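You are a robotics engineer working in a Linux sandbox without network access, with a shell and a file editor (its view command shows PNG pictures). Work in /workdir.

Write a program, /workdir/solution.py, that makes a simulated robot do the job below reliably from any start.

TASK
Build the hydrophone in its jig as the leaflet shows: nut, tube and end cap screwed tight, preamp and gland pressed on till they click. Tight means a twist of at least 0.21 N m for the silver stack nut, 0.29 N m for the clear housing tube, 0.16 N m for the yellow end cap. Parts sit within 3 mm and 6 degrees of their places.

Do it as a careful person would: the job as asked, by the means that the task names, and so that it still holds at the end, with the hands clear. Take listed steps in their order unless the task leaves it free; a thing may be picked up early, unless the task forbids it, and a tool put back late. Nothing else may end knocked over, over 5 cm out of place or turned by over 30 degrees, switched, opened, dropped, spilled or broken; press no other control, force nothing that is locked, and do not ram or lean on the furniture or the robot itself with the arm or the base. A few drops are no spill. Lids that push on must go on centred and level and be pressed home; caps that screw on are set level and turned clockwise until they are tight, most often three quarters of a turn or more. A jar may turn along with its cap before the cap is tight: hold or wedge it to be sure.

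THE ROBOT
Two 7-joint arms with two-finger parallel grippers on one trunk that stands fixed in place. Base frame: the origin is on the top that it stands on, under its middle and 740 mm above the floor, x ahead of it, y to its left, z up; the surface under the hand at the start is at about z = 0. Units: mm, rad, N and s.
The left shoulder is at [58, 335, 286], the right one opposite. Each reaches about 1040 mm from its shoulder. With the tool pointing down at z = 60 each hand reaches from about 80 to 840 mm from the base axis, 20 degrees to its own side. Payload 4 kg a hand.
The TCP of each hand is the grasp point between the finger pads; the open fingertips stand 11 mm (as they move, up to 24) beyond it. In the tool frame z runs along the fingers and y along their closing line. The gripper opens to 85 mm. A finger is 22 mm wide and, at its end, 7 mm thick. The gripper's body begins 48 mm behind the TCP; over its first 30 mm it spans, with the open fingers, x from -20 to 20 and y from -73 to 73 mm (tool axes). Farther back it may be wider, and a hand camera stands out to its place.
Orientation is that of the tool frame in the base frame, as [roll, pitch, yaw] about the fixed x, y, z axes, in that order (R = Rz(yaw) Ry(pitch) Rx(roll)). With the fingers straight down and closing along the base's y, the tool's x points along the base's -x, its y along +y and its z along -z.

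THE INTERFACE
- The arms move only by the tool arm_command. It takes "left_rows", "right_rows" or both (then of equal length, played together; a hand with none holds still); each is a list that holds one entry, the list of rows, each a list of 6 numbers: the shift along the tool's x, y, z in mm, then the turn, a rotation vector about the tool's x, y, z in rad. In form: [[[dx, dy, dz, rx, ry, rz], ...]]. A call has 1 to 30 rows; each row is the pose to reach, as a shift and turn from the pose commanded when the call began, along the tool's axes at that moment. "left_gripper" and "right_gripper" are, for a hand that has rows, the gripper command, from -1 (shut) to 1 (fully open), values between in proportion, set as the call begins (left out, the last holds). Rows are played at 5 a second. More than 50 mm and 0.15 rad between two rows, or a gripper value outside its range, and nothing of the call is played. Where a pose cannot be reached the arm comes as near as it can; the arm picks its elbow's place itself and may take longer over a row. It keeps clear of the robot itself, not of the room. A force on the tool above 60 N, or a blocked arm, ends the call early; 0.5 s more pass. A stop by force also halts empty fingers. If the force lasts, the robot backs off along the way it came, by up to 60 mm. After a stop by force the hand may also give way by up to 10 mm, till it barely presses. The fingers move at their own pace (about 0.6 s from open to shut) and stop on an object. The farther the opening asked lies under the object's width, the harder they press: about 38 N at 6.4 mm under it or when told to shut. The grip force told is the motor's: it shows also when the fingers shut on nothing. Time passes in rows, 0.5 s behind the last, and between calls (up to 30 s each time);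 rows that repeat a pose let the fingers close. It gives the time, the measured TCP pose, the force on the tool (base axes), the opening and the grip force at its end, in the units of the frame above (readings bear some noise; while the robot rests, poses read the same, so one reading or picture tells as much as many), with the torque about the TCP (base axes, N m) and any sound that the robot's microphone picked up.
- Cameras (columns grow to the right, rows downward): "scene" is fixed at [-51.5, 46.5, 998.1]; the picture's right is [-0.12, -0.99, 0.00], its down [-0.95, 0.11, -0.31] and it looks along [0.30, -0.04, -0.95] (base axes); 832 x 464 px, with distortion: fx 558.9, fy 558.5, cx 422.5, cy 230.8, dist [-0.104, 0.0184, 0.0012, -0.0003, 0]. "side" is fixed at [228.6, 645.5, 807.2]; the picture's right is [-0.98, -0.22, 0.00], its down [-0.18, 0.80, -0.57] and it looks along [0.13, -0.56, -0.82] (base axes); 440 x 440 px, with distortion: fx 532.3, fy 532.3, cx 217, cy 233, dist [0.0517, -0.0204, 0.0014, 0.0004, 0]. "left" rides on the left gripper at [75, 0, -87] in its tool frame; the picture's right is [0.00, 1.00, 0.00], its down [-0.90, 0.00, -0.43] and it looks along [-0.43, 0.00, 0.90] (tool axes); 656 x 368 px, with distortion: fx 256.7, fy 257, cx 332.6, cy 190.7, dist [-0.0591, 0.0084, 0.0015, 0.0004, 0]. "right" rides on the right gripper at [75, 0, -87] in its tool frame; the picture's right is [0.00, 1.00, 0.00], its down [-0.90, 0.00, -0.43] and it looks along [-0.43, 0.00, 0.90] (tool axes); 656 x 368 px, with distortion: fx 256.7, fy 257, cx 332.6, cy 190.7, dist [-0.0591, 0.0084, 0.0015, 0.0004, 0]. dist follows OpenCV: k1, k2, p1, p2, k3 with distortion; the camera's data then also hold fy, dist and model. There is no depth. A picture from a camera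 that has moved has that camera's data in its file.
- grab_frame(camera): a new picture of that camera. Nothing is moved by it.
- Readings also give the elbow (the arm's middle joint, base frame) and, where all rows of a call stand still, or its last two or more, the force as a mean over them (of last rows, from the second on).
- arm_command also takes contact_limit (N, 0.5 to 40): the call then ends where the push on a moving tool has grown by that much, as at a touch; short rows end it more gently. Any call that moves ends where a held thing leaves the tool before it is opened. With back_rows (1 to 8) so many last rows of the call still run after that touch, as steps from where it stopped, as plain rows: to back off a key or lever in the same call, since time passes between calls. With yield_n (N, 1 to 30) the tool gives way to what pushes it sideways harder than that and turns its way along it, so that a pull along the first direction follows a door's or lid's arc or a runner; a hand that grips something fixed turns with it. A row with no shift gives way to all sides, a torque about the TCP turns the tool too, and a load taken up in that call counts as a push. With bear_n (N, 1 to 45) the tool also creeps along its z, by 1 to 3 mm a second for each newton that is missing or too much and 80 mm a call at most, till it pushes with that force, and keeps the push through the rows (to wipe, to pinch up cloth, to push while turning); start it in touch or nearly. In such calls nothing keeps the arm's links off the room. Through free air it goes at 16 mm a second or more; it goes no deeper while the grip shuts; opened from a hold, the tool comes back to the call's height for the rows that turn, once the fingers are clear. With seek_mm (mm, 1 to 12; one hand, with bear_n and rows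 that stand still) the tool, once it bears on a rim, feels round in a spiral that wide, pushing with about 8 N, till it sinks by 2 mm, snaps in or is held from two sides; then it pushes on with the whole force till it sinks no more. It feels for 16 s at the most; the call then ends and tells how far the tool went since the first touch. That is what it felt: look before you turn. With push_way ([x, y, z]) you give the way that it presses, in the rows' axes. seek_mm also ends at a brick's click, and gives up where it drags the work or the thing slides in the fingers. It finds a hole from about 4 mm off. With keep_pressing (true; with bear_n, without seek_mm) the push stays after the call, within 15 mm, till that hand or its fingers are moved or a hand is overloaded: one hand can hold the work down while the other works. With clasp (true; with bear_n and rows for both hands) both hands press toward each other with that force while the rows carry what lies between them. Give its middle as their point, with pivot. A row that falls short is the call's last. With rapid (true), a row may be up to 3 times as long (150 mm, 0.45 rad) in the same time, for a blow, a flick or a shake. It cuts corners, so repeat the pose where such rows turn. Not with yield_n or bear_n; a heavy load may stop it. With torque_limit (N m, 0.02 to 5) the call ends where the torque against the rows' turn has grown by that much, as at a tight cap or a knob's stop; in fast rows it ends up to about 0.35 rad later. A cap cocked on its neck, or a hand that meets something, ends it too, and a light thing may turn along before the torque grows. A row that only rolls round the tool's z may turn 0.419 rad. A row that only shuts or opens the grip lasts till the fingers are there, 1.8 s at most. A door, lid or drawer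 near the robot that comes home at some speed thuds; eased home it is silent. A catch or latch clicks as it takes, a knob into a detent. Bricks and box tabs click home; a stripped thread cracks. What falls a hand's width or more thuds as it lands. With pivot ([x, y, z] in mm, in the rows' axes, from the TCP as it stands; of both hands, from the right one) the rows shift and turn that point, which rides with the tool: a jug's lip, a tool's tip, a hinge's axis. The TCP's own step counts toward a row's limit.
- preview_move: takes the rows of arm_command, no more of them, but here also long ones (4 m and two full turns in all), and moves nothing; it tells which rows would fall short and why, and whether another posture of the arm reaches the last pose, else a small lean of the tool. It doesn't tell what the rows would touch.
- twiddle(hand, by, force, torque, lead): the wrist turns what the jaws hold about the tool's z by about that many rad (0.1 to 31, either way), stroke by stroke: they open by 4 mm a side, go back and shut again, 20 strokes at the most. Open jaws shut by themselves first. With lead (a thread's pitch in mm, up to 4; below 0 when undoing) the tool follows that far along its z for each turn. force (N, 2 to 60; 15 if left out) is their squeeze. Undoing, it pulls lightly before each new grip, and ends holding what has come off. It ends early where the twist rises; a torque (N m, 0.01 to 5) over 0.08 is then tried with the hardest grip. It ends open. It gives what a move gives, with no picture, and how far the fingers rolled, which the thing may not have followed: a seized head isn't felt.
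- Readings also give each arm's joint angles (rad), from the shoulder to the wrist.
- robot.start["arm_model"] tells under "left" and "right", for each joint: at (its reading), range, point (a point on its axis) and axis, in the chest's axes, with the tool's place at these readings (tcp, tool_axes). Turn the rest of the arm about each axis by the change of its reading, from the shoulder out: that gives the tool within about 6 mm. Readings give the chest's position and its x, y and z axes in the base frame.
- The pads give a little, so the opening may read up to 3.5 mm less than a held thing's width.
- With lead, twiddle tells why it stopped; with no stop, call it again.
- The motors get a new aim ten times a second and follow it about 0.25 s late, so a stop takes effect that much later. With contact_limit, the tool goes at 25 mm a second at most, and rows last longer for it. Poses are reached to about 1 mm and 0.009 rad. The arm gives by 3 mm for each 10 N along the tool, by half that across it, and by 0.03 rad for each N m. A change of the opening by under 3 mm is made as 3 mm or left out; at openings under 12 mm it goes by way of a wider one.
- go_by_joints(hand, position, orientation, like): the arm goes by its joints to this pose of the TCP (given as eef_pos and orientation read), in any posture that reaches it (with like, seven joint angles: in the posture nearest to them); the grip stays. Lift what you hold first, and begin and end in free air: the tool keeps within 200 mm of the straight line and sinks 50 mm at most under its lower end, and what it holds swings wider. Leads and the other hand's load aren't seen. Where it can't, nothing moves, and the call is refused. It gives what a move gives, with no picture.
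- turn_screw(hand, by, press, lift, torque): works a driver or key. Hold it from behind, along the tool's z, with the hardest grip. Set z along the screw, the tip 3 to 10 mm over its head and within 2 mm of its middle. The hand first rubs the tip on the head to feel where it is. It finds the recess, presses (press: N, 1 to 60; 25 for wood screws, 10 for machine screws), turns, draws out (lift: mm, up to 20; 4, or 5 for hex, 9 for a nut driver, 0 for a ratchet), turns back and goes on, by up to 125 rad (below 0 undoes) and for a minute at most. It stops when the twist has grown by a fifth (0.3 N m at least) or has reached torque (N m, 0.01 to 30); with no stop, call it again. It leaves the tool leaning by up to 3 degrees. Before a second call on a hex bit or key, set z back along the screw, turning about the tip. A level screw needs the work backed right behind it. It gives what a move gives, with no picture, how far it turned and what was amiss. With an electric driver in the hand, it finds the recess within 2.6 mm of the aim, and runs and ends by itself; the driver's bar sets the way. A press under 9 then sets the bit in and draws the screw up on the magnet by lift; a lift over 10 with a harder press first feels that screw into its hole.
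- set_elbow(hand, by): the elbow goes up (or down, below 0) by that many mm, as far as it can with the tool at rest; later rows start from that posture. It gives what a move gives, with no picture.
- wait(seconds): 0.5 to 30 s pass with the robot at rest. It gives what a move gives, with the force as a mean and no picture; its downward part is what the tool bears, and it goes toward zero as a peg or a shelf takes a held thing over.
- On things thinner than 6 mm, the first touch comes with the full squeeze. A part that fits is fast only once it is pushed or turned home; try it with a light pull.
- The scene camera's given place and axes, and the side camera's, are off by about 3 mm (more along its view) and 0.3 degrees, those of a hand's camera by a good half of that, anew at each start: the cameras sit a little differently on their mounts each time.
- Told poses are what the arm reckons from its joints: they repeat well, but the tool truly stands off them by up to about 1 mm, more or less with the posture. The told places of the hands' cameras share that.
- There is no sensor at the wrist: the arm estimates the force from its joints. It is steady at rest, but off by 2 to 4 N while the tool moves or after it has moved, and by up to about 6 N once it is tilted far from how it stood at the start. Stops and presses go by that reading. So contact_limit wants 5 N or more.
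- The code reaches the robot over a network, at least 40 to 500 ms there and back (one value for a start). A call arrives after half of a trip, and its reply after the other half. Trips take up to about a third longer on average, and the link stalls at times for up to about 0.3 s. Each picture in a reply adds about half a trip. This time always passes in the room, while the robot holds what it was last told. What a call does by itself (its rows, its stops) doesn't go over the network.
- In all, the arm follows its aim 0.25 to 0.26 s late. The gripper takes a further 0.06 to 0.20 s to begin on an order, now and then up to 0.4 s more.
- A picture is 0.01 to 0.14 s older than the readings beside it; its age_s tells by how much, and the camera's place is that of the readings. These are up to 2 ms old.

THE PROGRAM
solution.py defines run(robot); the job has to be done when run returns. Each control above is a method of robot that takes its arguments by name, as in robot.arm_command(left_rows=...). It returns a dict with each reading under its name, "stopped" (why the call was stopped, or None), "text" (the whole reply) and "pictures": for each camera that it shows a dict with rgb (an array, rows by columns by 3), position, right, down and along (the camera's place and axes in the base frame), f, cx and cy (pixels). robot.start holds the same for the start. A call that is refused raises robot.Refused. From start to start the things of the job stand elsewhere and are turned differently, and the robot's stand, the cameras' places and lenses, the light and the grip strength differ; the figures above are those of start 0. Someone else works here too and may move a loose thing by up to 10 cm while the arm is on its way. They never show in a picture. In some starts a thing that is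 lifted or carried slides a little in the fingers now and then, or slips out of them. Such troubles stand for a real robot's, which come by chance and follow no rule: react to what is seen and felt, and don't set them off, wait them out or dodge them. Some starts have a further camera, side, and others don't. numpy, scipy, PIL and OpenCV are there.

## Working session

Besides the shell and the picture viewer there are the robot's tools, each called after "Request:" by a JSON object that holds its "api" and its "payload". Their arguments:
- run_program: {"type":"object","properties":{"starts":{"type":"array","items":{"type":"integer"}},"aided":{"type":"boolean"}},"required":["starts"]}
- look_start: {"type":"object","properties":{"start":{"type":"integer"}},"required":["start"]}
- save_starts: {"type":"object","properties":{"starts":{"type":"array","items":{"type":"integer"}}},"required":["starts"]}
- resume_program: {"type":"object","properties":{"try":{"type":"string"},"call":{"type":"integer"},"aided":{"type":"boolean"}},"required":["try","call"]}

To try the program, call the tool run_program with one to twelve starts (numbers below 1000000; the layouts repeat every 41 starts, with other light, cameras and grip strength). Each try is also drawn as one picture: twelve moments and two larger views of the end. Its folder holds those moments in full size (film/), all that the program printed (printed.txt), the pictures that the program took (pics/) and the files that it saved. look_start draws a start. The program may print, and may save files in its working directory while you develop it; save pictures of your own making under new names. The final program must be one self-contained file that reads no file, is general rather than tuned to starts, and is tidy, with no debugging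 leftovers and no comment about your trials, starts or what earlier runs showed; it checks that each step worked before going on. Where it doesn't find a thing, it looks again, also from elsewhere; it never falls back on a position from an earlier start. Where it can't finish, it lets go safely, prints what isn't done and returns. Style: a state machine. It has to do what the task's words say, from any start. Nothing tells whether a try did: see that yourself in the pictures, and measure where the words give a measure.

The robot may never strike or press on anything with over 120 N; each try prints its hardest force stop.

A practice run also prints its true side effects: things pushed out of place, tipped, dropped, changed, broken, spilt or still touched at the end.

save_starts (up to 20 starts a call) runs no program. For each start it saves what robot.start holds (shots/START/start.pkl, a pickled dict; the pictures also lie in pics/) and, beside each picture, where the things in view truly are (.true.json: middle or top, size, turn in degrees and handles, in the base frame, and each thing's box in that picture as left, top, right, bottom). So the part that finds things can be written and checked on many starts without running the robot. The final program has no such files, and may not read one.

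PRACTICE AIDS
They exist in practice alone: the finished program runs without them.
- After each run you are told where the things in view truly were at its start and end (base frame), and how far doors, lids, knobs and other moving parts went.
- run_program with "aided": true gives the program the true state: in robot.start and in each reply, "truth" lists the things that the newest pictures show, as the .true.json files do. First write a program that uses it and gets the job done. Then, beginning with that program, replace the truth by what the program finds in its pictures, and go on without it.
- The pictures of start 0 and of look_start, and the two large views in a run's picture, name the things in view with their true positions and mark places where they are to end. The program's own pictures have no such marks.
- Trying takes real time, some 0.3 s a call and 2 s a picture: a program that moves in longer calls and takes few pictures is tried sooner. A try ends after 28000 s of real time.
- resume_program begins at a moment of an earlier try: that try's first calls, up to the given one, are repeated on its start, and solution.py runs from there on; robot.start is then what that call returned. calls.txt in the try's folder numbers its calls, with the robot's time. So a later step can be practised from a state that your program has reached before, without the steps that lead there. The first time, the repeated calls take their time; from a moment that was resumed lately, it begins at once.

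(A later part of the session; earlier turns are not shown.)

```bash
cd /workdir && cat src/f_sight.py
```

```text
# ---------------------------------------------------------------- pictures, and shapes in them

@dataclass(frozen=True)
class Paint:
    """A range of colours. Hue (degrees) and depth are polar coordinates of (log R/G, log B/G)."""
    hue: tuple = (-360, 360)
    depth: tuple = (-1, 9)
    light: tuple = (-99, 999)
    glares: float = 0.0     # how well a pixel that is washed out to white fits it
    gain: float = 1.0       # makes up for the edges that do not show between dark faces


PAINTS = {"board": Paint((-180, -140), (0.22, 0.6), (30, 999)),
          "red": Paint((-27, 12), (0.35, 9)),
          "blue": Paint((105, 172), (0.3, 9)),
          "green": Paint((-172, -115), (0.6, 9), glares=0.6),
          "yellow": Paint((-102, -72), (0.65, 9), glares=0.6),
          "brass": Paint((-118, -64), (0.55, 1.25), glares=0.6),
          "gilt": Paint((-118, -60), (0.35, 9)),
          "copper": Paint((-66, -28), (0.52, 9), glares=0.6),
          "cream": Paint((-150, -65), (0.06, 0.33), (55, 999), glares=0.85),
          "silver": Paint(depth=(-1, 0.14), light=(60, 999), glares=0.6),
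          "paper": Paint(depth=(-1, 0.22), light=(60, 999), glares=0.6),
          "clear": Paint(depth=(-1, 0.32), light=(66, 999)),
          "dark": Paint(depth=(-1, 0.3), light=(-99, 100), gain=1.3),
          "black": Paint(depth=(-1, 0.35), light=(-99, 72), gain=1.4)}
BOARD_COLOUR = vec(80, 120, 103)


def within(values, limits, softness):
    return np.clip(np.minimum(values - limits[0], limits[1] - values) / softness + 0.5, 0, 1)


def is_green(colours):
    return (colours[..., 1] > 1.15 * colours[..., 0] + 2) & (colours[..., 1] > 0.97 * colours[..., 2])


def flat_grid(low, high, cell, z):
    return np.stack(np.meshgrid(*(np.arange(a, b, cell) for a, b in zip(low[:2], high[:2])), [z]), -1)[:, :, 0]


def joined(pairs):
    return [np.concatenate(column) for column in zip(*pairs)]


class Shape:
    """What a camera sees of a round thing, or of a flat one with corners, in the thing's own frame.
    The bands of `screens` belong to other things that may hide it."""
    CELL = 0.25

    def __init__(self, bands=(), corners=(), screens=()):
        self.bands = bands
        section = np.array([c for band in bands for c in band.corners()] + [(np.hypot(*c[:2]), c[2]) for c in corners])
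        self.size = math.hypot(2 * section[:, 0].max(), np.ptp(section[:, 1]))
        self.spacing = math.sqrt(self.size) / 2.4
        joints = Counter((corner, band.paint) for band in bands for corner in band.corners())
        circles = [hoop(r, h, self.spacing) for r, h in {c for (c, _), count in joints.items() if count == 1} if r]
        self.creases = joined([(points, np.cross(UP, outward)) for points, outward in circles]
                              + [stroke(a, b, self.spacing) for a, b in zip(corners, corners[1:] + corners[:1])])
        outlines = np.array([band.corners() for band in bands + screens]).reshape(-1, 4, 2)
        self.origin = outlines.min((0, 1), initial=0) - 1
        solid = np.zeros(((outlines.max((0, 1), initial=0) - self.origin) / self.CELL + 5).astype(int)[::-1], np.uint8)
        for outline in outlines:
            cv2.fillPoly(solid, [np.round((outline - self.origin) / self.CELL).astype(int)], 1)
        self.solid = cv2.erode(solid, np.ones((3, 3), np.uint8)).astype(bool)

    @cached_property
    def skin(self):
        """Points on the faces, with their normals and paints."""
        patches = []
        for band in self.bands:
            for share in (0.3, 0.7):
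                for height, outer, normal in ((band.low, band.outer, -UP), (band.high, band.outer - band.taper, UP)):
                    points, outward = hoop(band.inner + share * (outer - band.inner), height, 2 * self.spacing)
                    patches.append((points, 0 * outward + normal, [band.paint] * len(points)))
                points, outward = hoop(band.outer - share * band.taper, band.low + share * (band.high - band.low),
                                       2 * self.spacing * min(1, 12 / (band.high - band.low)))
                if band.paint != "silver":      # its flanks mirror what is round it
                    patches.append((points, outward, [band.paint] * len(points)))
        return joined(patches)

    def exposed(self, points, eye):
        """Which of the points the thing itself does not hide."""
        steps = np.r_[0.7, 1.5, np.arange(2.5, np.hypot(*self.solid.shape * vec(1, 2)) * self.CELL, 1.8)]
        probes = points[:, None] + unit(eye - points)[:, None] * steps[:, None]
        cells = (np.stack([np.hypot(probes[..., 0], probes[..., 1]), probes[..., 2]], -1) - self.origin) / self.CELL
        column, row = (np.clip(cells[..., i] + 0.5, 0, self.solid.shape[1 - i] - 1).astype(int) for i in (0, 1))
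        return ~self.solid[row, column].any(1)

    def edges(self, eye):
        """Points on the creases and flanks that show from the eye, and the edge's direction at each."""
        lines = [self.creases]
        for band in self.bands:
            share = (eye[2] - band.low) / (band.high - band.low)
            cosine = (band.outer - share * band.taper) / max(np.hypot(*eye[:2]), 1e-3)
            for side in (1, -1) if abs(cosine) < 1 else ():
                outward = heading(bearing(eye) + side * math.acos(cosine))
                lines.append(stroke(*(r * outward + UP * h for r, h in band.corners()[1:3]), self.spacing))
        points, directions = joined(lines)
        shown = self.exposed(points, eye) & (np.abs((unit(eye - points) * directions).sum(1)) < 0.93)
        return points[shown], directions[shown]

    def faces(self, eye):
        """Points on the faces that show from the eye, and their paints."""
        points, normals, paints = self.skin
        shown = (unit(eye - points) * normals).sum(1) > 0.35
        shown[shown] = self.exposed(points[shown], eye)
        return points[shown], paints[shown]


@cache
def shape_of(kind):
    return Shape(kind.bands)


class Picture:
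    """The colours and edges in a camera's picture."""

    def __init__(self, rgb, white):
        self.rgb = cv2.GaussianBlur((rgb * white).astype(np.float32), (0, 0), 0.5)
        self.glare = rgb[..., 1] > 215

    @lru_cache(maxsize=4)
    def colours(self):
        """The hue, the depth and the lightness of each pixel."""
        red, green, blue = cv2.split(np.log(self.rgb + 8))
        return np.degrees(np.arctan2(blue - green, red - green)), np.hypot(red - green, blue - green), self.rgb.max(2)

    @lru_cache(maxsize=12)
    def paint(self, name):
        """How well each pixel matches that paint, from 0 to 1."""
        paint, (hue, depth, light) = PAINTS[name], self.colours()
        likeness = within(hue, paint.hue, 10) * within(depth, paint.depth, 0.12) * within(light, paint.light, 30)
        return np.maximum(likeness, self.glare * np.float32(paint.glares))

    @lru_cache(maxsize=10)
    def grain(self, coarseness):
        """The edges at that coarseness, as complex numbers at twice the angle of their normals; 1 long if distinct."""
        soft = cv2.GaussianBlur(self.rgb, (0, 0), 0.6 * coarseness)
        gain = coarseness / 4 / (cv2.transform(soft, np.full((3, 3), 1 / 3)) + 30)
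        gx, gy = (cv2.Sobel(soft, cv2.CV_32F, 1 - i, i) * gain for i in (0, 1))
        xx, yy, xy = (cv2.transform(a * b, np.ones((1, 3))) for a, b in ((gx, gx), (gy, gy), (gx, gy)))
        strength = cv2.dilate(xx + yy, np.ones((2 * coarseness + 1,) * 2, np.uint8))
        return ((xx - yy + 2j * xy) / (strength + 0.008)).astype(np.complex64)


class View:
    """A picture, with the pose of its camera and with the places where something hides the bench."""

    def __init__(self, frame, camera, white):
        self.camera = camera
        self.focal = vec(frame["f"], frame.get("fy", frame["f"]))
        self.middle = vec(frame["cx"], frame["cy"]) - 0.5
        self.lens = vec(*frame.get("dist", [0] * 5))
        self.picture = Picture(frame["rgb"], white)
        self.clear = np.zeros(self.picture.glare.shape, np.float32)
        self.clear[3:-3, 3:-3] = 1

    def project(self, points):
        local = self.camera.to_local(points)
        flat = local[..., :2] / np.maximum(local[..., 2:], 1)
        square = (flat ** 2).sum(-1, keepdims=True)
        k1, k2, p1, p2, k3 = self.lens
        held = np.minimum(square, 2.6)
        skew = 2 * flat * (flat @ vec(p2, p1))[..., None] + square * vec(p2, p1)
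        return (flat * (1 + held * (k1 + held * (k2 + held * k3))) + skew * (square < 2.6)) * self.focal + self.middle

    def ray(self, pixels):
        flat = cv2.undistortPoints((pixels - self.middle).reshape(-1, 1, 2) / self.focal, np.eye(3), self.lens)
        return unit(np.insert(flat.reshape(pixels.shape), 2, 1, -1) @ self.camera.axes.T)

    def point_at(self, pixel, z):
        """Where the pixel's ray comes to that height."""
        ray = self.ray(pixel)
        return self.camera.at + ray * (z - self.camera.at[2]) / min(ray[2], -1e-3)

    def scale(self, point):
        """Pixels to the millimetre at that point."""
        return self.focal[0] / max(self.camera.to_local(point)[2], 1)

    @staticmethod
    def sample(layer, pixels):
        pixels = np.clip(pixels, -9, 9999).astype(np.float32)
        values = cv2.remap(layer, pixels.reshape(len(pixels), -1, 2), None, cv2.INTER_LINEAR)
        return values.reshape(pixels.shape[:-1] + layer.shape[2:])

    def shows(self, points):
        return self.sample(self.clear, self.project(points)) > 0.99

    def without(self, hulls):
        """The same picture, with what lies behind these convex sets of points marked as hidden."""
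        view = copy(self)
        view.clear = self.clear.copy()
        for points in hulls:
            points = points[self.camera.to_local(points)[:, 2] > 5]
            if len(points):
                corners = np.clip(self.project(points), -5000, 5000).astype(np.int32)
                cv2.fillConvexPoly(view.clear, cv2.convexHull(corners), 0)
        return view

    def without_limbs(self, limbs):
        """The same for long bodies, which may reach past the camera."""
        height, width = self.clear.shape
        rays = self.ray(flat_grid((1.5, 1.5), (width, height), 4, 0)[..., :2])
        free = np.ones(rays.shape[:2], np.float32)
        for limb in limbs:
            balls = np.linspace(limb.foot, limb.head, 24) - self.camera.at
            tangents = np.sqrt(np.maximum((balls ** 2).sum(1) - limb.radius ** 2, 0))
            free *= ((rays @ balls.T <= tangents) | (tangents < limb.radius)).all(-1)
        view = copy(self)
        view.clear = self.clear * cv2.resize(free, (width, height), interpolation=cv2.INTER_NEAREST)
        return view

    def balance(self, board):
        """The gains that would give these points of the board its own colour."""
        colours = self.sample(self.picture.rgb, self.project(board[self.shows(board)]))
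        gains = BOARD_COLOUR / np.median(colours[is_green(colours)], 0)
        return gains / gains[1]

    def outline(self, shape, pose):
        """The shape's edges in the picture: points in space, their pixels and their normals there."""
        points, directions = shape.edges(pose.to_local(self.camera.at))
        points = pose.to_world(points)
        pixels = self.project(points)
        along = unit(self.project(points + 0.2 * directions @ pose.axes.T) - pixels)
        return points, pixels, along[:, ::-1] * vec(1, -1)

    def edge_offsets(self, pixels, normals, reach):
        """How far along each normal the nearest edge lies, and how distinct that edge is."""
        ticks = np.arange(-reach - 1, reach + 1.1, 0.5)
        probes = pixels[:, None] + ticks[:, None] * normals[:, None]
        along = (normals[:, ::-1] * vec(1, -1))[:, None]
        colours = sum(self.sample(self.picture.rgb, probes + side * along) for side in (-0.8, 0, 0.8)) / 3
        slopes = np.linalg.norm(colours[:, 2:] - colours[:, :-2], axis=2)
        before, peak, after = slopes[:, :-2], slopes[:, 1:-1], slopes[:, 2:]
        merits = np.sqrt(peak) * ((peak >= before) & (peak > after)) * np.exp(-(ticks[2:-2] / reach) ** 2)
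        best = (np.arange(len(pixels)), merits.argmax(1))
        nudge = 0.25 * (after - before)[best] / np.maximum((2 * peak - before - after)[best], 1e-3)
        contrast = peak[best] / (colours.mean((1, 2)) + 30)
        return ticks[2:-2][best[1]] + nudge, np.clip(contrast / 0.08 - 0.25, 0, 1) * (merits[best] > 0)


def match(view, shape, pose, reach=0, coarseness=1, painted=True):
    """Slides the shape over the picture; gives its best score and the pixel where its middle then lies."""
    ticks = np.arange(-round(reach / coarseness), round(reach / coarseness) + 1) * coarseness
    height, width = view.clear.shape

    def share(layer, pixels, weights, doubt):
        columns, rows = (np.clip(np.round(pixels[:, i]).astype(int) + ticks[:, None], 0, size - 1)
                         for i, size in enumerate((width, height)))
        cells = rows[:, None] * width + columns
        clear = view.clear.take(cells)
        total = ((layer.take(cells) * clear) @ weights.astype(layer.dtype)).real.clip(0)
        return (total + doubt / 2) / (np.maximum(clear.sum(2), 0.75 * len(pixels)) + doubt)

    _, pixels, normals = view.outline(shape, pose)
    scores = share(view.picture.grain(coarseness), pixels, (normals @ [1, -1j]) ** 2, 0)
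    if painted:
        scores *= PAINTS[shape.bands[0].paint].gain
        points, paints = shape.faces(pose.to_local(view.camera.at))
        for paint in set(paints):
            chosen = paints == paint
            pixels = view.project(pose.to_world(points[chosen]))
            scores *= share(view.picture.paint(paint), pixels, np.ones(len(pixels)), 1) ** math.sqrt(chosen.mean())
    row, column = np.unravel_index(scores.argmax(), scores.shape)
    return scores[row, column], view.project(pose.at) + ticks[[column, row]]


def fit(views, shape, pose, spread, expected=None, frame=np.eye(3), reaches=(3, 2, 1.5, 1.5)):
    """Draws the shape onto the edges in the pictures. It is expected near a pose, within the spread:
    three shifts and three turns along the frame's axes."""
    expected = expected or pose
    for reach in reaches:
        slopes, offsets, weights = [np.zeros((0, 6))], [[]], [[]]
        for view in views:
            points, pixels, normals = view.outline(shape, pose)
            offset, distinct = view.edge_offsets(pixels, normals, reach)
            moves = np.concatenate([frame.T[:, None] + 0 * points, np.cross(frame.T[:, None], points - pose.at) / 50])
            slopes.append(((view.project(points + moves) - pixels) * normals).sum(2).T * vec(1, 1, 1, 50, 50, 50))
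            offsets.append(offset)
            weights.append(distinct * view.shows(points) * 80 / len(points))
        slopes, offsets, weights = (np.concatenate(column) for column in (slopes, offsets, weights))
        drift = np.r_[(pose.at - expected.at) @ frame, rotvec_of(pose.axes @ expected.axes.T) @ frame]
        step = np.zeros(6)
        for tolerance in (reach / 2, reach / 3, reach / 4):
            trusted = slopes.T * weights / (1 + ((offsets - slopes @ step) / tolerance) ** 2) ** 2
            step = np.linalg.solve(trusted @ slopes + np.diag(spread ** -2), trusted @ offsets - drift / spread ** 2)
        pose = Pose(pose.at + frame @ step[:3], turn(frame @ step[3:]) @ pose.axes)
    return pose
```

```bash
cd /workdir && cat src/g_eyes.py src/h_stock.py
```

```text
# ---------------------------------------------------------------- finding things

FOOT = (Band("silver", PLATE_TOP, BOSS_TOP, 0, 22), Band("silver", BOSS_TOP, ROD_TOP, 0, 3))
PLATE = tuple(vec(36 * x, 36 * y, PLATE_TOP) for x, y in ((1, 1), (-1, 1), (-1, -1), (1, -1)))
LEVEL = vec(1e-4, 1e-4, 1e-4)


def work_bands(done):
    """The foot with the parts that are on it after so many steps."""
    return FOOT + tuple(band.lifted(step.home) for step in STEPS[:done] for band in step.kind.bands)


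@cache
def work_shape(done):
    return Shape(work_bands(done), PLATE)


def corrected(camera, mount):
    """The camera's true pose, from the told one and the error of its mount (a shift and a turn)."""
    return Pose(camera.to_world(mount[:3]), camera.axes @ turn(mount[3:]))


def landmarks():
    """The foot and the rings on their holders: each one's shape, place beside the rod, and the height of its top."""
    marks = [(work_shape(0), 0 * UP, PLATE_TOP)]
    for x, y in PEDESTALS:
        kind = PIEZO if y > 0 else COPPER
        marks.append((shape_of(kind), vec(x, y, HOLDER_TOP + kind.half), kind.half))
    return marks


def find_board(view):
    """The place of the rod, from the green board round it; None if the picture does not show the board."""
    cell = 4
    grid = flat_grid((0, -700), (760, 700), cell, BOARD_TOP)
    pixels = view.project(grid)
    green = (2 * is_green(view.sample(view.picture.rgb, pixels)) - 1) * view.sample(view.clear, pixels)
    size = tuple(int(length / cell) | 1 for length in (BOARD_TO - BOARD_FROM)[:2])
    _, share, _, (column, row) = cv2.minMaxLoc(cv2.blur(green.astype(np.float32), size, borderType=cv2.BORDER_CONSTANT))
    return at_height(grid[row, column] - (BOARD_FROM + BOARD_TO) / 2, 0) if share > 0.4 else None


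def find_leaflet(view, jig):
    """The pose of the leaflet that leans behind the board; None if the picture does not show it."""
    def rim(inset):
        corners = [vec(0, y * (LEAFLET_WIDTH / 2 - inset), z) for y, z in ((1, 150), (1, inset), (-1, inset), (-1, 150))]
        return np.vstack([stroke(a, b, 15)[0] for a, b in zip(corners, corners[1:])])

    def paper(points):
        pixels = view.project(places[:, None] + points)
        return ((view.sample(view.picture.paint("paper"), pixels) - 0.5) * view.sample(view.clear, pixels)).mean(1)

    places = jig + flat_grid((BOARD_TO[0], -60), (BOARD_TO[0] + 50, 60), 2.5, 0).reshape(-1, 3)
    turns = [turn(UP * rad(yaw)) @ turn(vec(0, LEAFLET_SLOPE, 0)) for yaw in range(-4, 5)]
    scores = np.array([sum(paper(rim(inset) @ axes.T) - paper(rim(-inset) @ axes.T) for inset in (3, 7)) / 2
                       for axes in turns])
    way, place = np.unravel_index(scores.argmax(), scores.shape)
    return Pose(places[place], turns[way]) if scores.max() > 0.25 else None


def calibrate(views, jig, leeway):
    """Finds the error of a camera's mount, and the place of the rod within the leeway, from views of the board."""
    marks, told = landmarks(), [view.camera for view in views]
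    unknowns = np.r_[np.zeros(6), jig[:2], np.zeros(2 * len(marks) - 2)]
    spread = np.r_[3, 3, 4, [0.008] * 3, leeway, leeway, [0.3] * (2 * len(marks) - 2)]
    start = unknowns.copy()

    def settle(values):
        for view, camera in zip(views, told):
            view.camera = corrected(camera, values[:6])
        shifts = values[6:8] + np.r_[0, 0, values[8:]].reshape(-1, 2)
        return [place + np.r_[shift, 0] for (_, place, _), shift in zip(marks, shifts)]

    def misses(values):
        places = settle(values)
        errors = [view.project(places[i] + UP * marks[i][2]) - pixel for view, i, pixel in sightings]
        return np.r_[np.ravel(errors) / 0.25, (values - start) / spread]

    for first in (True, False):
        sightings = []
        for (i, place), view in product(enumerate(settle(unknowns)), views):
            shape, _, top = marks[i]
            pose = Pose(place, np.eye(3))
            if view.shows(view.outline(shape, pose)[0]).mean() > 0.9:
                reach = min(24, 22 * view.scale(place)) if first else 2
                score, pixel = match(view, shape, pose, reach, 1 + (reach > 15))
                pose = Pose(view.point_at(pixel, place[2]), pose.axes)
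                pose = fit([view], shape, pose, np.r_[3, 3, 1e-3, LEVEL])
                if score > 0.25:
                    sightings.append((view, i, view.project(pose.at + UP * top)))
        if len(sightings) < 2 * len(views):
            settle(start)
            raise Trouble("too little of the board is seen to check the camera")
        unknowns = least_squares(misses, unknowns, loss="soft_l1", x_scale=spread).x
    settle(unknowns)
    return unknowns[:6], at_height(unknowns[6:8], 0)


def attitudes(kind):
    """The directions that a loose part's axis may have, the likeliest first."""
    lying = [heading(rad(azimuth)) for azimuth in range(0, 180 if kind.either_way else 360, 12)]
    if not kind.flat:
        return [UP] + lying + ([] if kind.either_way else [-UP])
    standing = [UP] + [unit(UP + 0.4 * heading(rad(azimuth))) for azimuth in range(0, 360, 45)]
    return standing + lying[::2] + ([] if kind.either_way else [-UP])


def seen_at(view, part, pixel):
    """The part at its own height, shifted till its middle is seen at that pixel."""
    return replace(part, at=view.point_at(pixel, part.at[2]))


def coarseness(view, part):
    return int(np.clip(round(shape_of(part.kind).size * view.scale(part.at) / 32), 1, 6))


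def likelihood(bench, part):
    """How likely a loose part is to lie like this."""
    tilt = min(part.tilt, math.pi - part.tilt)
    if not part.kind.flat:
        return 1.0
    if clearance(part.at[None], bench.holders()) < -2:
        return 0.7
    steady = 1.0 if tilt < rad(1) else 0.75 if tilt > rad(70) else 0.95 if bench.props_up(part) else 0.8
    return steady * (0.9 if part.tilt > rad(110) else 1.0)


def ways_to_rest(bench, view, part):
    """The part as it may rest where the view shows it; near the board's edge there are several ways."""
    pixel, ways = view.project(part.at), {}
    for height, shift in product((0, BOARD_TOP), (0 * UP, vec(4, 4, 0), vec(-4, -4, 0), vec(4, -4, 0), vec(-4, 4, 0))):
        depth = part.kind.half if abs(part.axis[2]) > 0.45 else part.kind.radius
        laid = bench.laid(replace(part, at=view.point_at(pixel, height + depth) + shift))
        ways[round(laid.at[2]), round(laid.axis[2], 1)] = laid
    return [seen_at(view, way, pixel) for way in ways.values()]


def refine(bench, views, part):
    """Fits a loose part to the pictures, of which the last shows it where it is given.
    Returns how well it matches them, and the part."""
    shape, rough = shape_of(part.kind), coarseness(views[-1], part)

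    def fitted(guess, leeway, tilt):
        pose = fit(views, shape, guess.pose, vec(6, 6, leeway, tilt, tilt, tilt),
                   reaches=(2 * rough + 1, rough + 2, 3, 2, 2, 1.5))
        return Part(part.kind, pose.at, pose.axes[:, 2])

    options = [fitted(way, 1.5, 0.1) for way in ways_to_rest(bench, views[-1], part)]
    if abs(options[0].axis[2]) > math.cos(rad(25)):
        flat = replace(options[0], axis=UP * np.sign(part.axis[2]))
        options = [option for option in options if angle_between(option.axis, flat.axis) > rad(7)]
        options += [replace(fitted(way, 0.5, 1e-4), axis=flat.axis) for way in ways_to_rest(bench, views[-1], flat)]
    scores = [np.mean([match(view, shape, p.pose)[0] for view in views]) * likelihood(bench, p) for p in options]
    return max(scores), options[np.argmax(scores)]


def seeds(bench, view, kind, around, radius):
    """Pixels worth a closer look: patches of the part's paint or, for a grey part, the dark spot of its hole."""
    cell, paint = 2.0, kind.bands[0].paint
    low = np.maximum(around[:2] - radius, bench.jig[:2] + TABLE_FROM)
    high = np.minimum(around[:2] + radius, bench.jig[:2] + TABLE_TO)
    if (high - low).min() < 2 * cell:
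        return
    grid = flat_grid(low, high, cell, PLATE_TOP)
    pixels = view.project(grid)
    free = view.sample(view.clear, pixels) * ((bench.floor(grid, 1) < PLATE_TOP) | (PAINTS[paint].depth[0] > 0))
    likeness = view.sample(view.picture.paint(paint), pixels)

    def mean_within(reach, layer):
        disc = cv2.getStructuringElement(cv2.MORPH_ELLIPSE, (2 * round(reach / cell) + 1,) * 2)
        return cv2.filter2D(layer, -1, disc / disc.sum())

    heat = mean_within(kind.radius + 2, likeness * free)
    if paint == "silver":
        light = np.log(view.sample(view.picture.colours()[2], pixels) + 10)
        heat *= cv2.GaussianBlur(cv2.morphologyEx(light, cv2.MORPH_BLACKHAT, np.ones((7, 7), np.uint8)), (0, 0), 1) * 2
    else:
        heat = cv2.GaussianBlur(heat - mean_within(2 * kind.radius + 14, likeness), (0, 0), 1.5)
    for _ in range(6):
        _, peak, _, (column, row) = cv2.minMaxLoc(heat)
        if peak < 0.11:
            return
        yield grid[row, column]
        cv2.circle(heat, (column, row), int(max(1.6 * kind.radius, 20) / cell), 0, -1)


def spot(bench, view, kind, around, radius):
    """What looks like that kind of part within the radius round a place, each with its score."""
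    shape, anchor = shape_of(kind), (kind.bands[0].low + kind.bands[0].high) / 2
    found = []
    for seed in seeds(bench, view, kind, around, radius):
        guesses = []
        for axis in attitudes(kind):
            guess = bench.laid(Part(kind, seed - anchor * axis, axis))
            guess = seen_at(view, guess, view.project(seed - anchor * axis))
            reach = (0.5 * kind.radius + 4) * view.scale(seed)
            score, pixel = match(view, shape, guess.pose, reach, coarseness(view, guess))
            guesses.append((score * likelihood(bench, guess), len(guesses), seen_at(view, guess, pixel)))
            if score > 0.6:
                break
        best = [refine(bench, [view], guess) for score, _, guess in sorted(guesses)[-3:] if score > 0.12]
        found += sorted(best, key=lambda sighting: sighting[0])[-1:]
    return found


# ---------------------------------------------------------------- keeping track of the parts

SURE, FAINT = 0.45, 0.22      # scores of a match that leaves no doubt, and of one that is hardly a match


def showing(views, part):
    """The pictures that show the part's place, the nearest last."""
    shown = [view for view in views if view.shows(part.points()).mean() > 0.7]
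    return sorted(shown, key=lambda view: view.scale(part.at) * -unit(part.at - view.camera.at)[2])


def follow(bench, views, part):
    """Fits a part anew in the two nearest pictures that show its place. Returns its score and the part."""
    views = showing(views, part)[-2:]
    if not views:
        return 0.0, part
    _, pixel = match(views[-1], shape_of(part.kind), part.pose, 7 * views[-1].scale(part.at), coarseness(views[-1], part))
    return refine(bench, views, seen_at(views[-1], part, pixel))


def overlap(one, other):
    return min(one.body.distance(other.at), other.body.distance(one.at)) < 3


def is_credible(bench, part):
    """Whether a new sighting is to be believed; the board's holders look much like rings."""
    on_bush = np.linalg.norm((part.at - bench.jig - BUSH)[:2]) < 8 and part.kind.flat and part.kind.radius < 25
    return part.belief > (SURE if bench.is_on_holder(part) and part.kind is not SEAL else FAINT) and not on_bush


def take_stock(bench, views, around, radius, wanted=None):
    """Brings the loose parts within the radius round a place up to date; returns those that are seen."""
    needed = Counter(step.kind for step in STEPS[bench.done:])
    kept, sightings = [], []
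    for part in bench.loose:
        if np.linalg.norm((part.at - around)[:2]) > radius or not showing(views, part):
            kept.append(part)
            continue
        score, fitted = follow(bench, views, part)
        if part.kind is not wanted:
            sightings.append(replace(fitted if score > FAINT else part, belief=(score + part.belief) / 2))
        elif score > FAINT:
            sightings.append(replace(fitted, belief=score))

    def likeliest():
        chosen = []
        for part in sorted(kept + sightings, key=lambda part: -part.belief):
            if (sum(other.kind is part.kind for other in chosen) < needed[part.kind]
                    and not any(overlap(part, other) for other in chosen)):
                chosen.append(part)
        return chosen

    for kind, view in product(needed, views):
        anew = kind is wanted and view is views[0]
        sure = [part for part in likeliest() if part.belief > SURE and not (anew and part.kind is kind)]
        if sum(part.kind is kind for part in sure) < needed[kind]:
            for score, part in spot(bench, view.without(part.points() for part in sure), kind, around, radius):
                score, part = follow(bench, views, part) if score > FAINT / 2 and len(views) > 1 else (score, part)
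                sighting = replace(part, belief=score - 0.08 * (kind is not wanted))
                if is_credible(bench, sighting):
                    sightings.append(sighting)
    bench.loose = likeliest()
    return [part for part in bench.loose if part in sightings]


def find_again(view, part):
    """Where a part that was fitted before lies in a new picture; None if it is not there any more."""
    shape = shape_of(part.kind)
    _, pixel = match(view, shape, part.pose, 4 * view.scale(part.at), coarseness(view, part))
    spread = vec(3, 3, 0.1, 1e-3, 1e-3, 0.03)
    pose = fit([view], shape, seen_at(view, part, pixel).pose, spread, part.pose)
    found = Part(part.kind, pose.at, pose.axes[:, 2])
    same = np.linalg.norm(found.at - part.at) < 4 and angle_between(found.axis, part.axis) < rad(5)
    return found if same and match(view, shape, pose)[0] > FAINT else None


def find_held(view, tool, held):
    """How the part really sits between the pads, where it may have slid or swung, or sag if it is soft."""
    shape, soft = shape_of(held.kind), bool(held.kind.wall)
    pads = held.at * vec(1, 0, 1) if soft else UP * (tip_reach(held.kind.width) - 6)
    rough, give = coarseness(view, held.carried_to(tool)), 0.1 if soft else 0.01

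    def sighting(swing, slide, sag):
        swung = turn(vec(0, rad(swing), 0)) @ turn(np.cross(held.axis, vec(0, rad(sag), 0)))
        guess = Part(held.kind, pads + swung @ (held.at - pads), swung @ held.axis).carried_to(tool)
        pose = fit([view], shape, guess.pose.moved(-UP * slide), vec(0.7, 0.3, 1.2, give, 0.04, give), frame=tool.axes,
                   reaches=(rough + 2, rough + 2, 3, 2, 2, 1.5))
        scores = vec(*(match(view, shape, pose, painted=painted)[0] for painted in (True, False)))
        return scores, Part(held.kind, pose.at, pose.axes[:, 2]).seen_from(tool)

    scores, part = sighting(0, 0, 0)
    if scores.min() < SURE:
        ways = (product(range(-24, 25, 6), (-2, 1, 4), (-10, 0, 10)) if soft
                else product(range(-40, 41, 8), (-3, 0, 4, 8), (0,)))
        rival_scores, rival = max((sighting(*way) for way in ways), key=lambda option: option[0].sum())
        if (rival_scores > np.maximum(scores + 0.12, 0.3)).all():
            return rival
    return part if scores[1] > FAINT / 2 else held


def find_rod(view, done, rod):
    """The axis of the work as this picture shows it, from where it was seen before."""
    return fit([view], work_shape(done), Pose(rod, np.eye(3)), np.r_[0.7, 0.7, 0.2, LEVEL]).at * vec(1, 1, 0)


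def find_on_work(view, done, rod):
    """The part of the present step as it sits on the work; None if it is not there."""
    step = STEPS[done]
    shape = Shape(step.kind.bands, screens=tuple(band.lifted(-step.home) for band in work_bands(done)))
    heights = np.arange(step.home - 2, max(step.rest + 8, ROD_TOP + step.kind.half + 2), 1.5)
    poses = [Pose(rod + UP * z, np.eye(3)) for z in heights]
    poses = [max(poses, key=lambda p: match(view, shape, p, 2, 2)[0])]
    if step.kind.wall:
        poses += [Part(step.kind, rod + vec(0, 0, step.home + 7) + 2 * way, unit(UP + 0.28 * way)).pose
                  for way in map(heading, np.radians(range(0, 360, 30)))]
    spread = vec(1.5, 1.5, 3, 0.08, 0.08, 1e-4) if step.kind.wall else vec(0.4, 0.4, 3, 0.03, 0.03, 1e-4)
    pose = max((fit([view], shape, p, spread, reaches=(4, 3, 2, 1.5)) for p in poses),
               key=lambda p: match(view, shape, p)[0])
    return Part(step.kind, pose.at, pose.axes[:, 2]) if match(view, shape, pose)[0] > FAINT else None


class Eyes:
    """The cameras, with what has been learnt of their mounts and colours."""

    def __init__(self, robot, arms, bench):
        self.robot, self.arms, self.bench = robot, arms, bench
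        self.fixed = sorted(set(robot.start["pictures"]) - set(SIDES))
        self.mounts, self.whites = {}, {}

    def grab(self, camera):
        """A new picture, with the robot's own body marked as hiding things."""
        picture = self.robot.grab_frame(camera=camera)["pictures"][camera]
        told = Pose(vec(*picture["position"]), np.column_stack([picture[way] for way in ("right", "down", "along")]))
        pose = corrected(told, self.mounts.get(camera, np.zeros(6)))
        if camera not in self.whites and self.bench.jig is not None:
            board = self.bench.jig + flat_grid(BOARD_FROM, BOARD_TO, 10, BOARD_TOP).reshape(-1, 3)
            self.whites[camera] = View(picture, pose, 1).balance(board)
        view = View(picture, pose, self.whites.get(camera, 1))
        for arm in self.arms.values():
            if arm.side == camera:
                view = view.without(arm.pose.to_world(points) for points in jaw_points(arm.width))
            else:
                view = view.without_limbs(arm.links())
        return view

    def of_bench(self, view):
        """The picture with the leaflet, the work and the robot's stands marked as hiding things."""
        sheet = block_points((0, -LEAFLET_WIDTH / 2 - 3, 0), (1, LEAFLET_WIDTH / 2 + 3, LEAFLET_HEIGHT + 10), 40)
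        bodies = [body.points() for body in self.bench.work()]
        return view.without([self.bench.leaflet.to_world(sheet)] + bodies).without_limbs(self.bench.trunk())

    def find_bench(self):
        """Finds the board and the leaflet with the first camera that shows both; returns that camera."""
        for camera in self.fixed + list(SIDES):
            self.bench.jig = find_board(self.grab(camera))
            if self.bench.jig is not None:
                self.bench.leaflet = find_leaflet(self.grab(camera), self.bench.jig)
                if self.bench.leaflet is not None:
                    return camera
        raise Trouble("the board with its leaflet is not to be seen")
```

```bash
cd /workdir && cat src/e_plans.py; cat t/show.py; cat lg.sh lgn.sh
```

```text
# ---------------------------------------------------------------- where the hand goes

YAWS = np.array([turn(UP * rad(degrees)) for degrees in range(0, 360, 15)])
LEANS = (0, 12, -12, 24, -24, 35, -35, 45, -45)
FLOOR_GAP = 1.2           # the fingertips stay this far over what a part lies on
STEEPEST_SET_DOWN = rad(92)


class Lay(Enum):
    """How a part that can't go on directly is set down, to be taken again: the tilt of its axis."""
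    UPRIGHT = 0.0
    TIPPED = rad(48)      # a flat part falls onto its face from there
    LYING = math.pi / 2
    ANYHOW = None         # as it comes, with the fingers straight down


@dataclass
class Pinch:
    """A way to pinch a part: the line on it that the pads should cover, and the tool orientations for that."""
    part: Part
    line: np.ndarray
    axes: np.ndarray
    width: float
    opening: float
    wall: float = 0.0


@dataclass(eq=False)
class Grasp:
    side: str
    pose: Pose
    pinch: Pinch
    cost: float

    @cached_property
    def held(self):
        return self.pinch.part.seen_from(self.pose)

    @cached_property
    def hover(self):
        """The pose from which the hand comes in."""
        lowest = self.pose.to_world(hand_points(self.pinch.opening))[:, 2].min()
        way = self.pose.axes[:, 2]
        return self.pose.moved(way * max(TRAVEL_HEIGHT - lowest, 45) / way[2])


def fits_directly(held):
    """Whether a part that is held like this can go straight onto the work."""
    slant = math.degrees(angle_between(held.axis, -UP))
    return abs(held.axis[1]) < 0.3 and any(abs(slant - allowed) < 1 for allowed in held.kind.slants)


def raised(pose, points, height):
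    """The pose, lifted till none of its points is below that height."""
    return pose.moved(UP * max(height - pose.to_world(points)[:, 2].min(), 0))


def axes_closing_along(closing, ways, leans):
    """Tool orientations with the fingers along these ways, and with these leans from the steepest way."""
    steepest = unit(closing * closing[2] - UP)
    leaning = [turn(closing * rad(lean)) @ steepest for lean in leans]
    ways = ways + [way for way in leaning if all(way @ other < math.cos(rad(3)) for other in ways)]
    return [np.column_stack([np.cross(closing, way), closing, way]) for way in ways if way[2] < -0.64]


def pinches(part, cramped):
    """The ways to pinch a part; in a cramped place also those that grip it less well."""
    kind, flat = part.kind, abs(part.axis[2]) > math.cos(rad(40))
    gap = 7 if cramped else kind.opening - kind.width
    spins = range(0, 360, 15) if flat else [end + roll for end in (0, 180) for roll in (0, 15, -15, 28, -28)]
    for turned in [part, replace(part, axis=-part.axis)][:1 + (kind.either_way and not flat)]:
        axes = []
        for spin in spins:
            closing = turn(turned.axis * rad(spin)) @ across(turned.axis)
            level = abs(closing[2]) < 0.03
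            if level or flat or cramped:
                ways = [turn(closing * rad(slant)) @ -turned.axis for s in kind.slants for slant in {s, -s}]
                axes += axes_closing_along(closing, ways, LEANS if not kind.wall and (level or not flat) else ())
        span = kind.hold if flat and turned.axis[2] > 0 else kind.waist
        line = turned.at + np.linspace(*span, 16)[:, None] * turned.axis
        room = kind.half - span[1]
        for shift in (0, room, -room, -2 * room) if cramped and room > 5 else (0,):
            for wall in {kind.wall, -kind.wall} if axes else ():
                yield Pinch(turned, line + shift * turned.axis, np.array(axes), kind.width, kind.width + gap, wall)
    if cramped and abs(part.axis[2]) < 0.65 and 2 * kind.half + gap < FULL_OPENING:
        axes = np.array(axes_closing_along(part.axis, [], LEANS) + axes_closing_along(-part.axis, [], LEANS))
        level, rim = across(part.axis), max(kind.radius - 8, 0)
        upward = np.cross(part.axis, level)
        for aside, rise in ((0, 0), (6, 0), (-6, 0), (0, rim), (0.7 * rim, 0.7 * rim), (-0.7 * rim, 0.7 * rim)):
            line = part.at + aside * level + (rise + np.linspace(-1, 2, 16)[:, None]) * upward
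            yield Pinch(part, line, axes, 2 * kind.half, 2 * kind.half + gap)


def place_pads(bench, pinch):
    """For each orientation, the TCP that covers the pinch's line best, and the share that it covers."""
    tip, axes, middle = tip_reach(pinch.width), pinch.axes, pinch.line.mean(0)
    along = np.abs(axes[:, :, 2] @ (pinch.line[-1] - middle))
    crosswise = np.linalg.norm(np.cross(axes[:, :, 2], pinch.part.axis), axis=1)
    if pinch.wall:
        offsets, depth = -7.5 * np.sign(axes[:, 2, :1]), along + 2.5
    else:
        offsets = np.tile(vec(0, 2.5, -2.5, 5, -5, 7, -7), (len(axes), 1))
        depth = along + min(pinch.part.kind.radius, 9) * crosswise
    places = np.stack(np.broadcast_arrays(offsets, pinch.wall, tip - depth[:, None]), -1)
    at = middle - np.einsum("nij,nkj->nki", axes, places)
    edges = ((pinch.width / 2, tip), (pinch.width / 2 + 7, tip), (pinch.opening / 2 + 7, tip_reach(pinch.opening)))
    corners = np.array([[(x, side * y, z) for x in (PAD_HALF, -PAD_HALF) for y, z in edges] for side in (1, -1)])
    corners = at[:, :, None, None] + np.einsum("nij,fcj->nfci", axes, corners)[:, None]
    lack = (bench.floor(corners, 1).max(-1) + FLOOR_GAP - corners[..., 2].min(-1)).max(-1).clip(0)
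    upward = unit(UP - axes[:, :, 1] * axes[:, 2:, 1])
    at = at + (upward / upward[:, 2:])[:, None] * lack[..., None]
    local = np.einsum("nkpi,nij->nkpj", pinch.line - at[:, :, None], axes)
    covered = (np.abs(local[..., 0]) < PAD_HALF + 0.1) & (local[..., 2] < tip + 0.1 - 1.5 * crosswise[:, None, None])
    shares = covered.mean(-1) - np.abs(local[..., 0].mean(-1)) / 60
    return at[np.arange(len(at)), shares.argmax(1)], shares.max(1)


def crossing(bench, side, places):
    """A cost for reaching over to the other arm's side."""
    return np.maximum(-SIDES[side] * (places[..., 1] - bench.jig[1]) - 40, 0) / 200


def find_grasps(bench, part, hands, cramped):
    """All grasps of the part that are in reach, best first; hands tells how each tool stands now."""
    grasps = []
    for pinch in pinches(part, cramped):
        at, cover = place_pads(bench, pinch)
        fingers = pinch.axes[:, :, 2]
        for side, now in hands.items():
            slack = np.min([posture(side, p, pinch.axes).slack for p in (at, at - 75 * fingers, at + 80 * UP)], 0)
            costs = (strain(slack) + 2 * (1 - cover) + np.arccos(np.minimum(-fingers[:, 2], 1)) ** 2
                     + 2 * np.abs(pinch.axes[:, 2, 1]) + np.linalg.norm(pinch.line.mean(0) - part.at) / 60
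                     + crossing(bench, side, part.at)
                     + 0.08 * np.linalg.norm(rotvec_of(now.axes.T @ pinch.axes), axis=1))
            grasps += [Grasp(side, Pose(at[i], pinch.axes[i]), pinch, costs[i])
                       for i in np.flatnonzero((slack > 0) & (cover > 0.3))]
    return sorted(grasps, key=lambda grasp: grasp.cost)


def has_room(grasp, obstacles, gap):
    """Whether the open fingers keep that gap from the obstacles on their way in, and the housing some more."""
    fingers, housing = finger_points(grasp.pinch.opening), housing_points(grasp.pinch.opening)
    if grasp.pose.to_world(housing)[:, 2].min() < BOARD_TOP + 10:
        return False
    return all(clearance(p.to_world(fingers), obstacles, gap) >= gap
               and clearance(p.to_world(housing), obstacles, gap + 5) >= gap + 5
               for p in (grasp.pose.towards(grasp.hover, share) for share in (0, 1, 0.25, 0.5)))


def resting_axes(held, lay):
    """Tool orientations, one for each yaw, that lay the held part like that."""
    if lay is Lay.ANYHOW:
        return YAWS @ TOOL_DOWN
    axis = TOOL_DOWN @ held.axis
    way = unit(axis * vec(1, 1, 0) + vec(0.01, 0, 0))
    return YAWS @ shortest_turn(axis, way * math.sin(lay.value) + UP * math.cos(lay.value)) @ TOOL_DOWN


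def holding(held, axes, at, axis):
    """The tool pose, turned least from those axes, that holds the part at that place with its axis that way."""
    axes = shortest_turn(axes @ held.axis, axis) @ axes
    return Pose(at - axes @ held.at, axes)


def upright_poses(side, at, now):
    """Poses at that place with the fingers down, the easiest first."""
    axes = YAWS @ TOOL_DOWN
    costs = strain(posture(side, at, axes).slack) + 0.1 * np.linalg.norm(rotvec_of(now.axes.T @ axes), axis=1)
    return [Pose(at, axes[i]) for i in np.argsort(costs)]


def entry_height(bench, kind):
    """The height of a part's middle as it waits over the work."""
    return bench.work_top() + kind.half + 12


def fit_poses(bench, side, held, now):
    """Tool poses that hold the part over the work with a free way down, best first."""
    step, top = bench.step_of(held.kind), entry_height(bench, held.kind)
    points = hand_points(held.kind.opening)
    obstacles = bench.obstacles()[len(bench.work()):] + waiting_arm(side)
    options = []
    for axes in resting_axes(held, Lay.UPRIGHT):
        pose = Pose(bench.jig + UP * top - axes @ held.at, axes)
        slack = postures(side, [pose.moved(UP * 30), pose, pose.moved(UP * (step.home - top))]).slack.min()
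        if slack > 0:
            options.append((strain(slack) + 0.1 * np.linalg.norm(rotvec_of(now.axes.T @ axes)), pose))
    for _, pose in sorted(options, key=lambda option: option[0]):
        path = [pose.moved(UP * (z - top)).to_world(points) for z in np.linspace(top, max(step.rest, 40), 4)]
        if all(bench.is_clear(p, obstacles, 8) for p in path):
            yield pose


def free_spots(bench, part):
    """Level places with room for the part, on the board or beside it."""
    x, y = np.meshgrid(np.arange(-190, 130, 30.0), np.arange(-440, 441, 30.0))
    spots = bench.jig + np.column_stack([x.ravel(), y.ravel(), np.zeros(x.size)])
    size = math.hypot(part.kind.radius, part.kind.half * (part.kind is not TUBE))
    spots[:, 2] = bench.floor(spots)
    room = np.min([o.distance(spots + UP * 6) for o in bench.obstacles(but=part)], 0) - size
    level = bench.floor(spots, size + 8) == spots[:, 2]
    inside = bench.box(BOARD_FROM + vec(size + 8, size + 8, 0), BOARD_TO - vec(size + 8, size + 8, 0))
    level &= (spots[:, 2] == 0) | (inside.distance(spots * vec(1, 1, 0)) <= 0)
    free = level & (room > 16) & (spots[:, 2] < PLATE_TOP)
    return spots[free], room[free]


def drop_for(held, lay):
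    """How far the held part falls when it is laid like that, as the hand must stay clear; None if too far."""
    turned = Pose(0 * UP, resting_axes(held, lay)[0])
    resting = held.carried_to(turned)
    tips, housing = (turned.to_world(points)[:, 2].min() - resting.at[2] + resting.depth
                     for points in (finger_points(held.kind.width), housing_points(FULL_OPENING)))
    drop = max(0.6 - tips, 10 - housing, 0)
    return drop if drop <= (16 if lay is Lay.ANYHOW or held.kind.flat else 5) else None


def set_down_poses(bench, part, side, held, lay):
    """Tool poses that set the held part down like that, best first."""
    kind, drop = held.kind, drop_for(held, lay)
    if drop is None:
        return
    spots, room = free_spots(bench, part)
    axes = resting_axes(held, lay)
    resting = held.carried_to(Pose(0 * UP, axes[0]))
    at = (spots + UP * (resting.depth + drop))[:, None] - axes @ held.at
    slack = np.minimum(posture(side, at, axes).slack, posture(side, at + UP * 90, axes).slack)
    from_above = np.max([posture(s, spots + UP * 2 * kind.half, YAWS[:, None] @ TOOL_DOWN).slack for s in SIDES], (0, 1))
    liked_room, liked_distance = (90, 340) if kind is TUBE else (45, 0)
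    costs = strain(slack) + (strain(from_above) + crossing(bench, side, spots) - np.minimum(room, liked_room) / 45
                             + np.abs(np.linalg.norm(spots - bench.jig, axis=1) - liked_distance) / 300)[:, None]
    lowest = at[..., 2] + (housing_points(FULL_OPENING) @ axes[0][2]).min()
    costs[(slack < 0.03) | (lowest < BOARD_TOP + 9.9)] = math.inf
    obstacles, points = bench.obstacles(but=part) + waiting_arm(side), hand_points(kind.opening)
    used = Counter()
    for index in np.argsort(costs, axis=None)[:min(600, np.isfinite(costs).sum())]:
        place, yaw = divmod(index, len(axes))
        pose, variety = Pose(at[place, yaw], axes[yaw]), yaw // 2 if lay is Lay.LYING else place
        if used[variety] < 2 and all(bench.is_clear(p.to_world(points), obstacles, 10)
                                     for p in (pose, pose.moved(UP * 70))):
            used[variety] += 1
            yield pose


def plan_picks(bench, part, hands, regrasps=2):
    """Ways to take the part, best first: a grasp, and how to set it down if it can't go on directly."""
    obstacles = {side: bench.obstacles(but=part) + waiting_arm(side) for side in hands}

    @cache
    def grasps(cramped):
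        return find_grasps(bench, part, hands, cramped) if regrasps > 1 or not cramped else []

    def roomy(options, gap):
        return (grasp for grasp in options if has_room(grasp, obstacles[grasp.side], gap))

    def direct(cramped):
        for gap in (6, 2):
            for grasp in roomy((grasp for grasp in grasps(cramped) if fits_directly(grasp.held)), gap):
                if any(fit_poses(bench, grasp.side, grasp.held, grasp.pose)):
                    yield grasp, None

    def staged(cramped, lay):
        leans = {grasp: angle_between(resting_axes(grasp.held, lay)[0][:, 2], -UP) for grasp in grasps(cramped)}
        ranked = sorted((g for g in leans if leans[g] < STEEPEST_SET_DOWN), key=lambda g: g.cost + 0.7 * leans[g] ** 2)
        for grasp in islice(roomy((g for g in ranked if drop_for(g.held, lay) is not None), 2), 4 * regrasps):
            if any(useful_set_downs(bench, part, grasp.side, grasp.held, lay, hands)):
                yield grasp, lay

    for tight in (False, True):
        yield from direct(tight)
        if regrasps > 0 and part.kind.stands:
            yield from staged(tight, Lay.UPRIGHT)
    if regrasps > 1:
        for lay, tight in product([Lay.TIPPED] * part.kind.flat + [Lay.LYING], (False, True)):
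            yield from staged(tight, lay) if part.tilt > rad(50) else ()
        for tight, least_gap in ((False, 2), (True, 2), (True, -1.5)):
            yield from ((grasp, Lay.ANYHOW) for grasp in roomy(grasps(tight), least_gap))


def useful_set_downs(bench, part, side, held, lay, hands):
    """The set-down poses from which the part can be taken again in a better way."""
    rest = replace(bench, loose=[other for other in bench.loose if other is not part])
    for pose in islice(set_down_poses(bench, part, side, held, lay), 0, 8, 2):
        placed = held.carried_to(pose)
        placed = rest.laid(replace(placed, axis=UP) if lay is Lay.TIPPED else placed)
        if any(plan_picks(rest, placed, hands, regrasps=int(lay is Lay.LYING and part.kind.stands))):
            yield pose


def view_poses(bench, side, target, liked_axes, slant, taken=()):
    """Tool poses from which the open hand's camera sees the target at that slant from above, best first.
    They keep away from the camera places that were taken before."""
    axes = np.concatenate([[liked_axes]] + [YAWS @ tool_axes(0, rad(lean)) for lean in (0, -20, 20, 38)])
    turning = np.linalg.norm(rotvec_of(liked_axes.T @ axes), axis=1)
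    options = []
    for distance, (x, y) in product((165, 205, 260), ((-0.2, 0.36), (-0.2, -0.36), (-0.3, 0), (-0.85, 0))):
        sight = axes @ unit(vec(x, y, 1))
        at = target - axes @ CAMERA_IN_TOOL - distance * sight
        slack = posture(side, at, axes).slack
        costs = strain(slack) / 2 + 3 * np.abs(np.arccos(-sight[:, 2]) - slant) + distance / 150 + 0.3 * turning
        for place in taken:
            costs += 2 * np.maximum(sight @ unit(target - place) - 0.8, 0) / 0.2
        options += [(costs[i], Pose(at[i], axes[i])) for i in np.flatnonzero(slack > 0)]
    obstacles = bench.travel_obstacles()
    screens = [body for body in bench.tall_things() if body.distance(target) > 20]
    for _, pose in sorted(options, key=lambda option: option[0]):
        line = np.linspace(pose.to_world(CAMERA_IN_TOOL), target, 20)
        if clearance(pose.to_world(hand_envelope()), obstacles) > 12 and clearance(line, screens) > 5:
            yield pose


def survey_poses(bench, side):
    """Tool poses over the work, turned all round, in which the hand's camera sees most of the board."""
    for roll, height, shift in ((45, 150, 75), (45, 175, 0), (135, 175, 0), (225, 175, 0), (315, 175, 0), (225, 150, 75)):
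        axes = tool_axes(bearing(bench.jig - shoulder(side)) - SIDES[side] * rad(roll))
        yield Pose(bench.jig + UP * (height + bench.work_top() - ROD_TOP) - shift * axes[:, 0], axes)


from harness import *; from rig import *
_ts=take_stock
def take_stock(*a): return {p:p.belief for p in _ts(*a)}
ims=[]
for spec in os.environ['W'].split():
    run,n=spec.split(':'); 
    for head,load in records(run):
        if head['n']!=int(n) or head['name']!='take_stock' or load() is None: continue
        b,views,*rest=load(); sc=take_stock(b,views,*rest)
        for v in views:
            im=shade(v)
            for p,s in sc.items():
                for q in v.outline(shape_of(p.kind),p.pose)[1]:
                    if np.abs(q).max()<3000: cv2.circle(im,tuple(q.round().astype(int)),0,(255,0,255),-1)
                cv2.putText(im,f'{p.kind.name[:5]} {s:.2f}',tuple(v.project(p.at).astype(int)+(10,0)),0,.4,(255,0,255),1)
            for t in head['truth']:
                if len(rest)>2 and kind_of(t) is rest[2]:
                    p=true_part(t,b.jig); cv2.circle(im,tuple(v.project(p.at).astype(int)),int(25+p.kind.half*v.scale(p.at)),(0,255,255),1)
                    if v.shows(p.at[None])[0]: print(spec,t['centre'],t['tilt'],f'{match(v,shape_of(p.kind),p.pose)[0]:.2f}',breakdown(v,p))
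            ims.append(im)
mont(ims,'v/a.png',int(os.environ.get('C',3)),s=float(os.environ.get('Z',1)))
#!/bin/sh
# lg.sh run fromstep [n]
awk -v s="$2" 'f==0 && $3=="CHOOSE" && $4>=s {f=1} f' /workdir/runs/$1/log.txt | sed -e 's/ joints allow a turn about the tool.s z of: \[[^]]*\]//' -e 's/; the commanded pose.*//' -e 's/  */ /g' -e 's/the force on the tool changed by as much as was asked/touch/' | cut -c1-${4:-230} | head -${3:-60}
#!/bin/sh
# lgn.sh run from to [width]
awk -v a=$2 -v b=$3 '{n=substr($1,2)+0} n>=a && n<=b' /workdir/runs/$1/log.txt | sed -e 's/ joints allow a turn about the tool.s z of: \[[^]]*\]//' -e 's/; the commanded pose.*//' -e 's/  */ /g' -e 's/the force on the tool changed by as much as was asked/touch/' | cut -c1-${4:-190}
```

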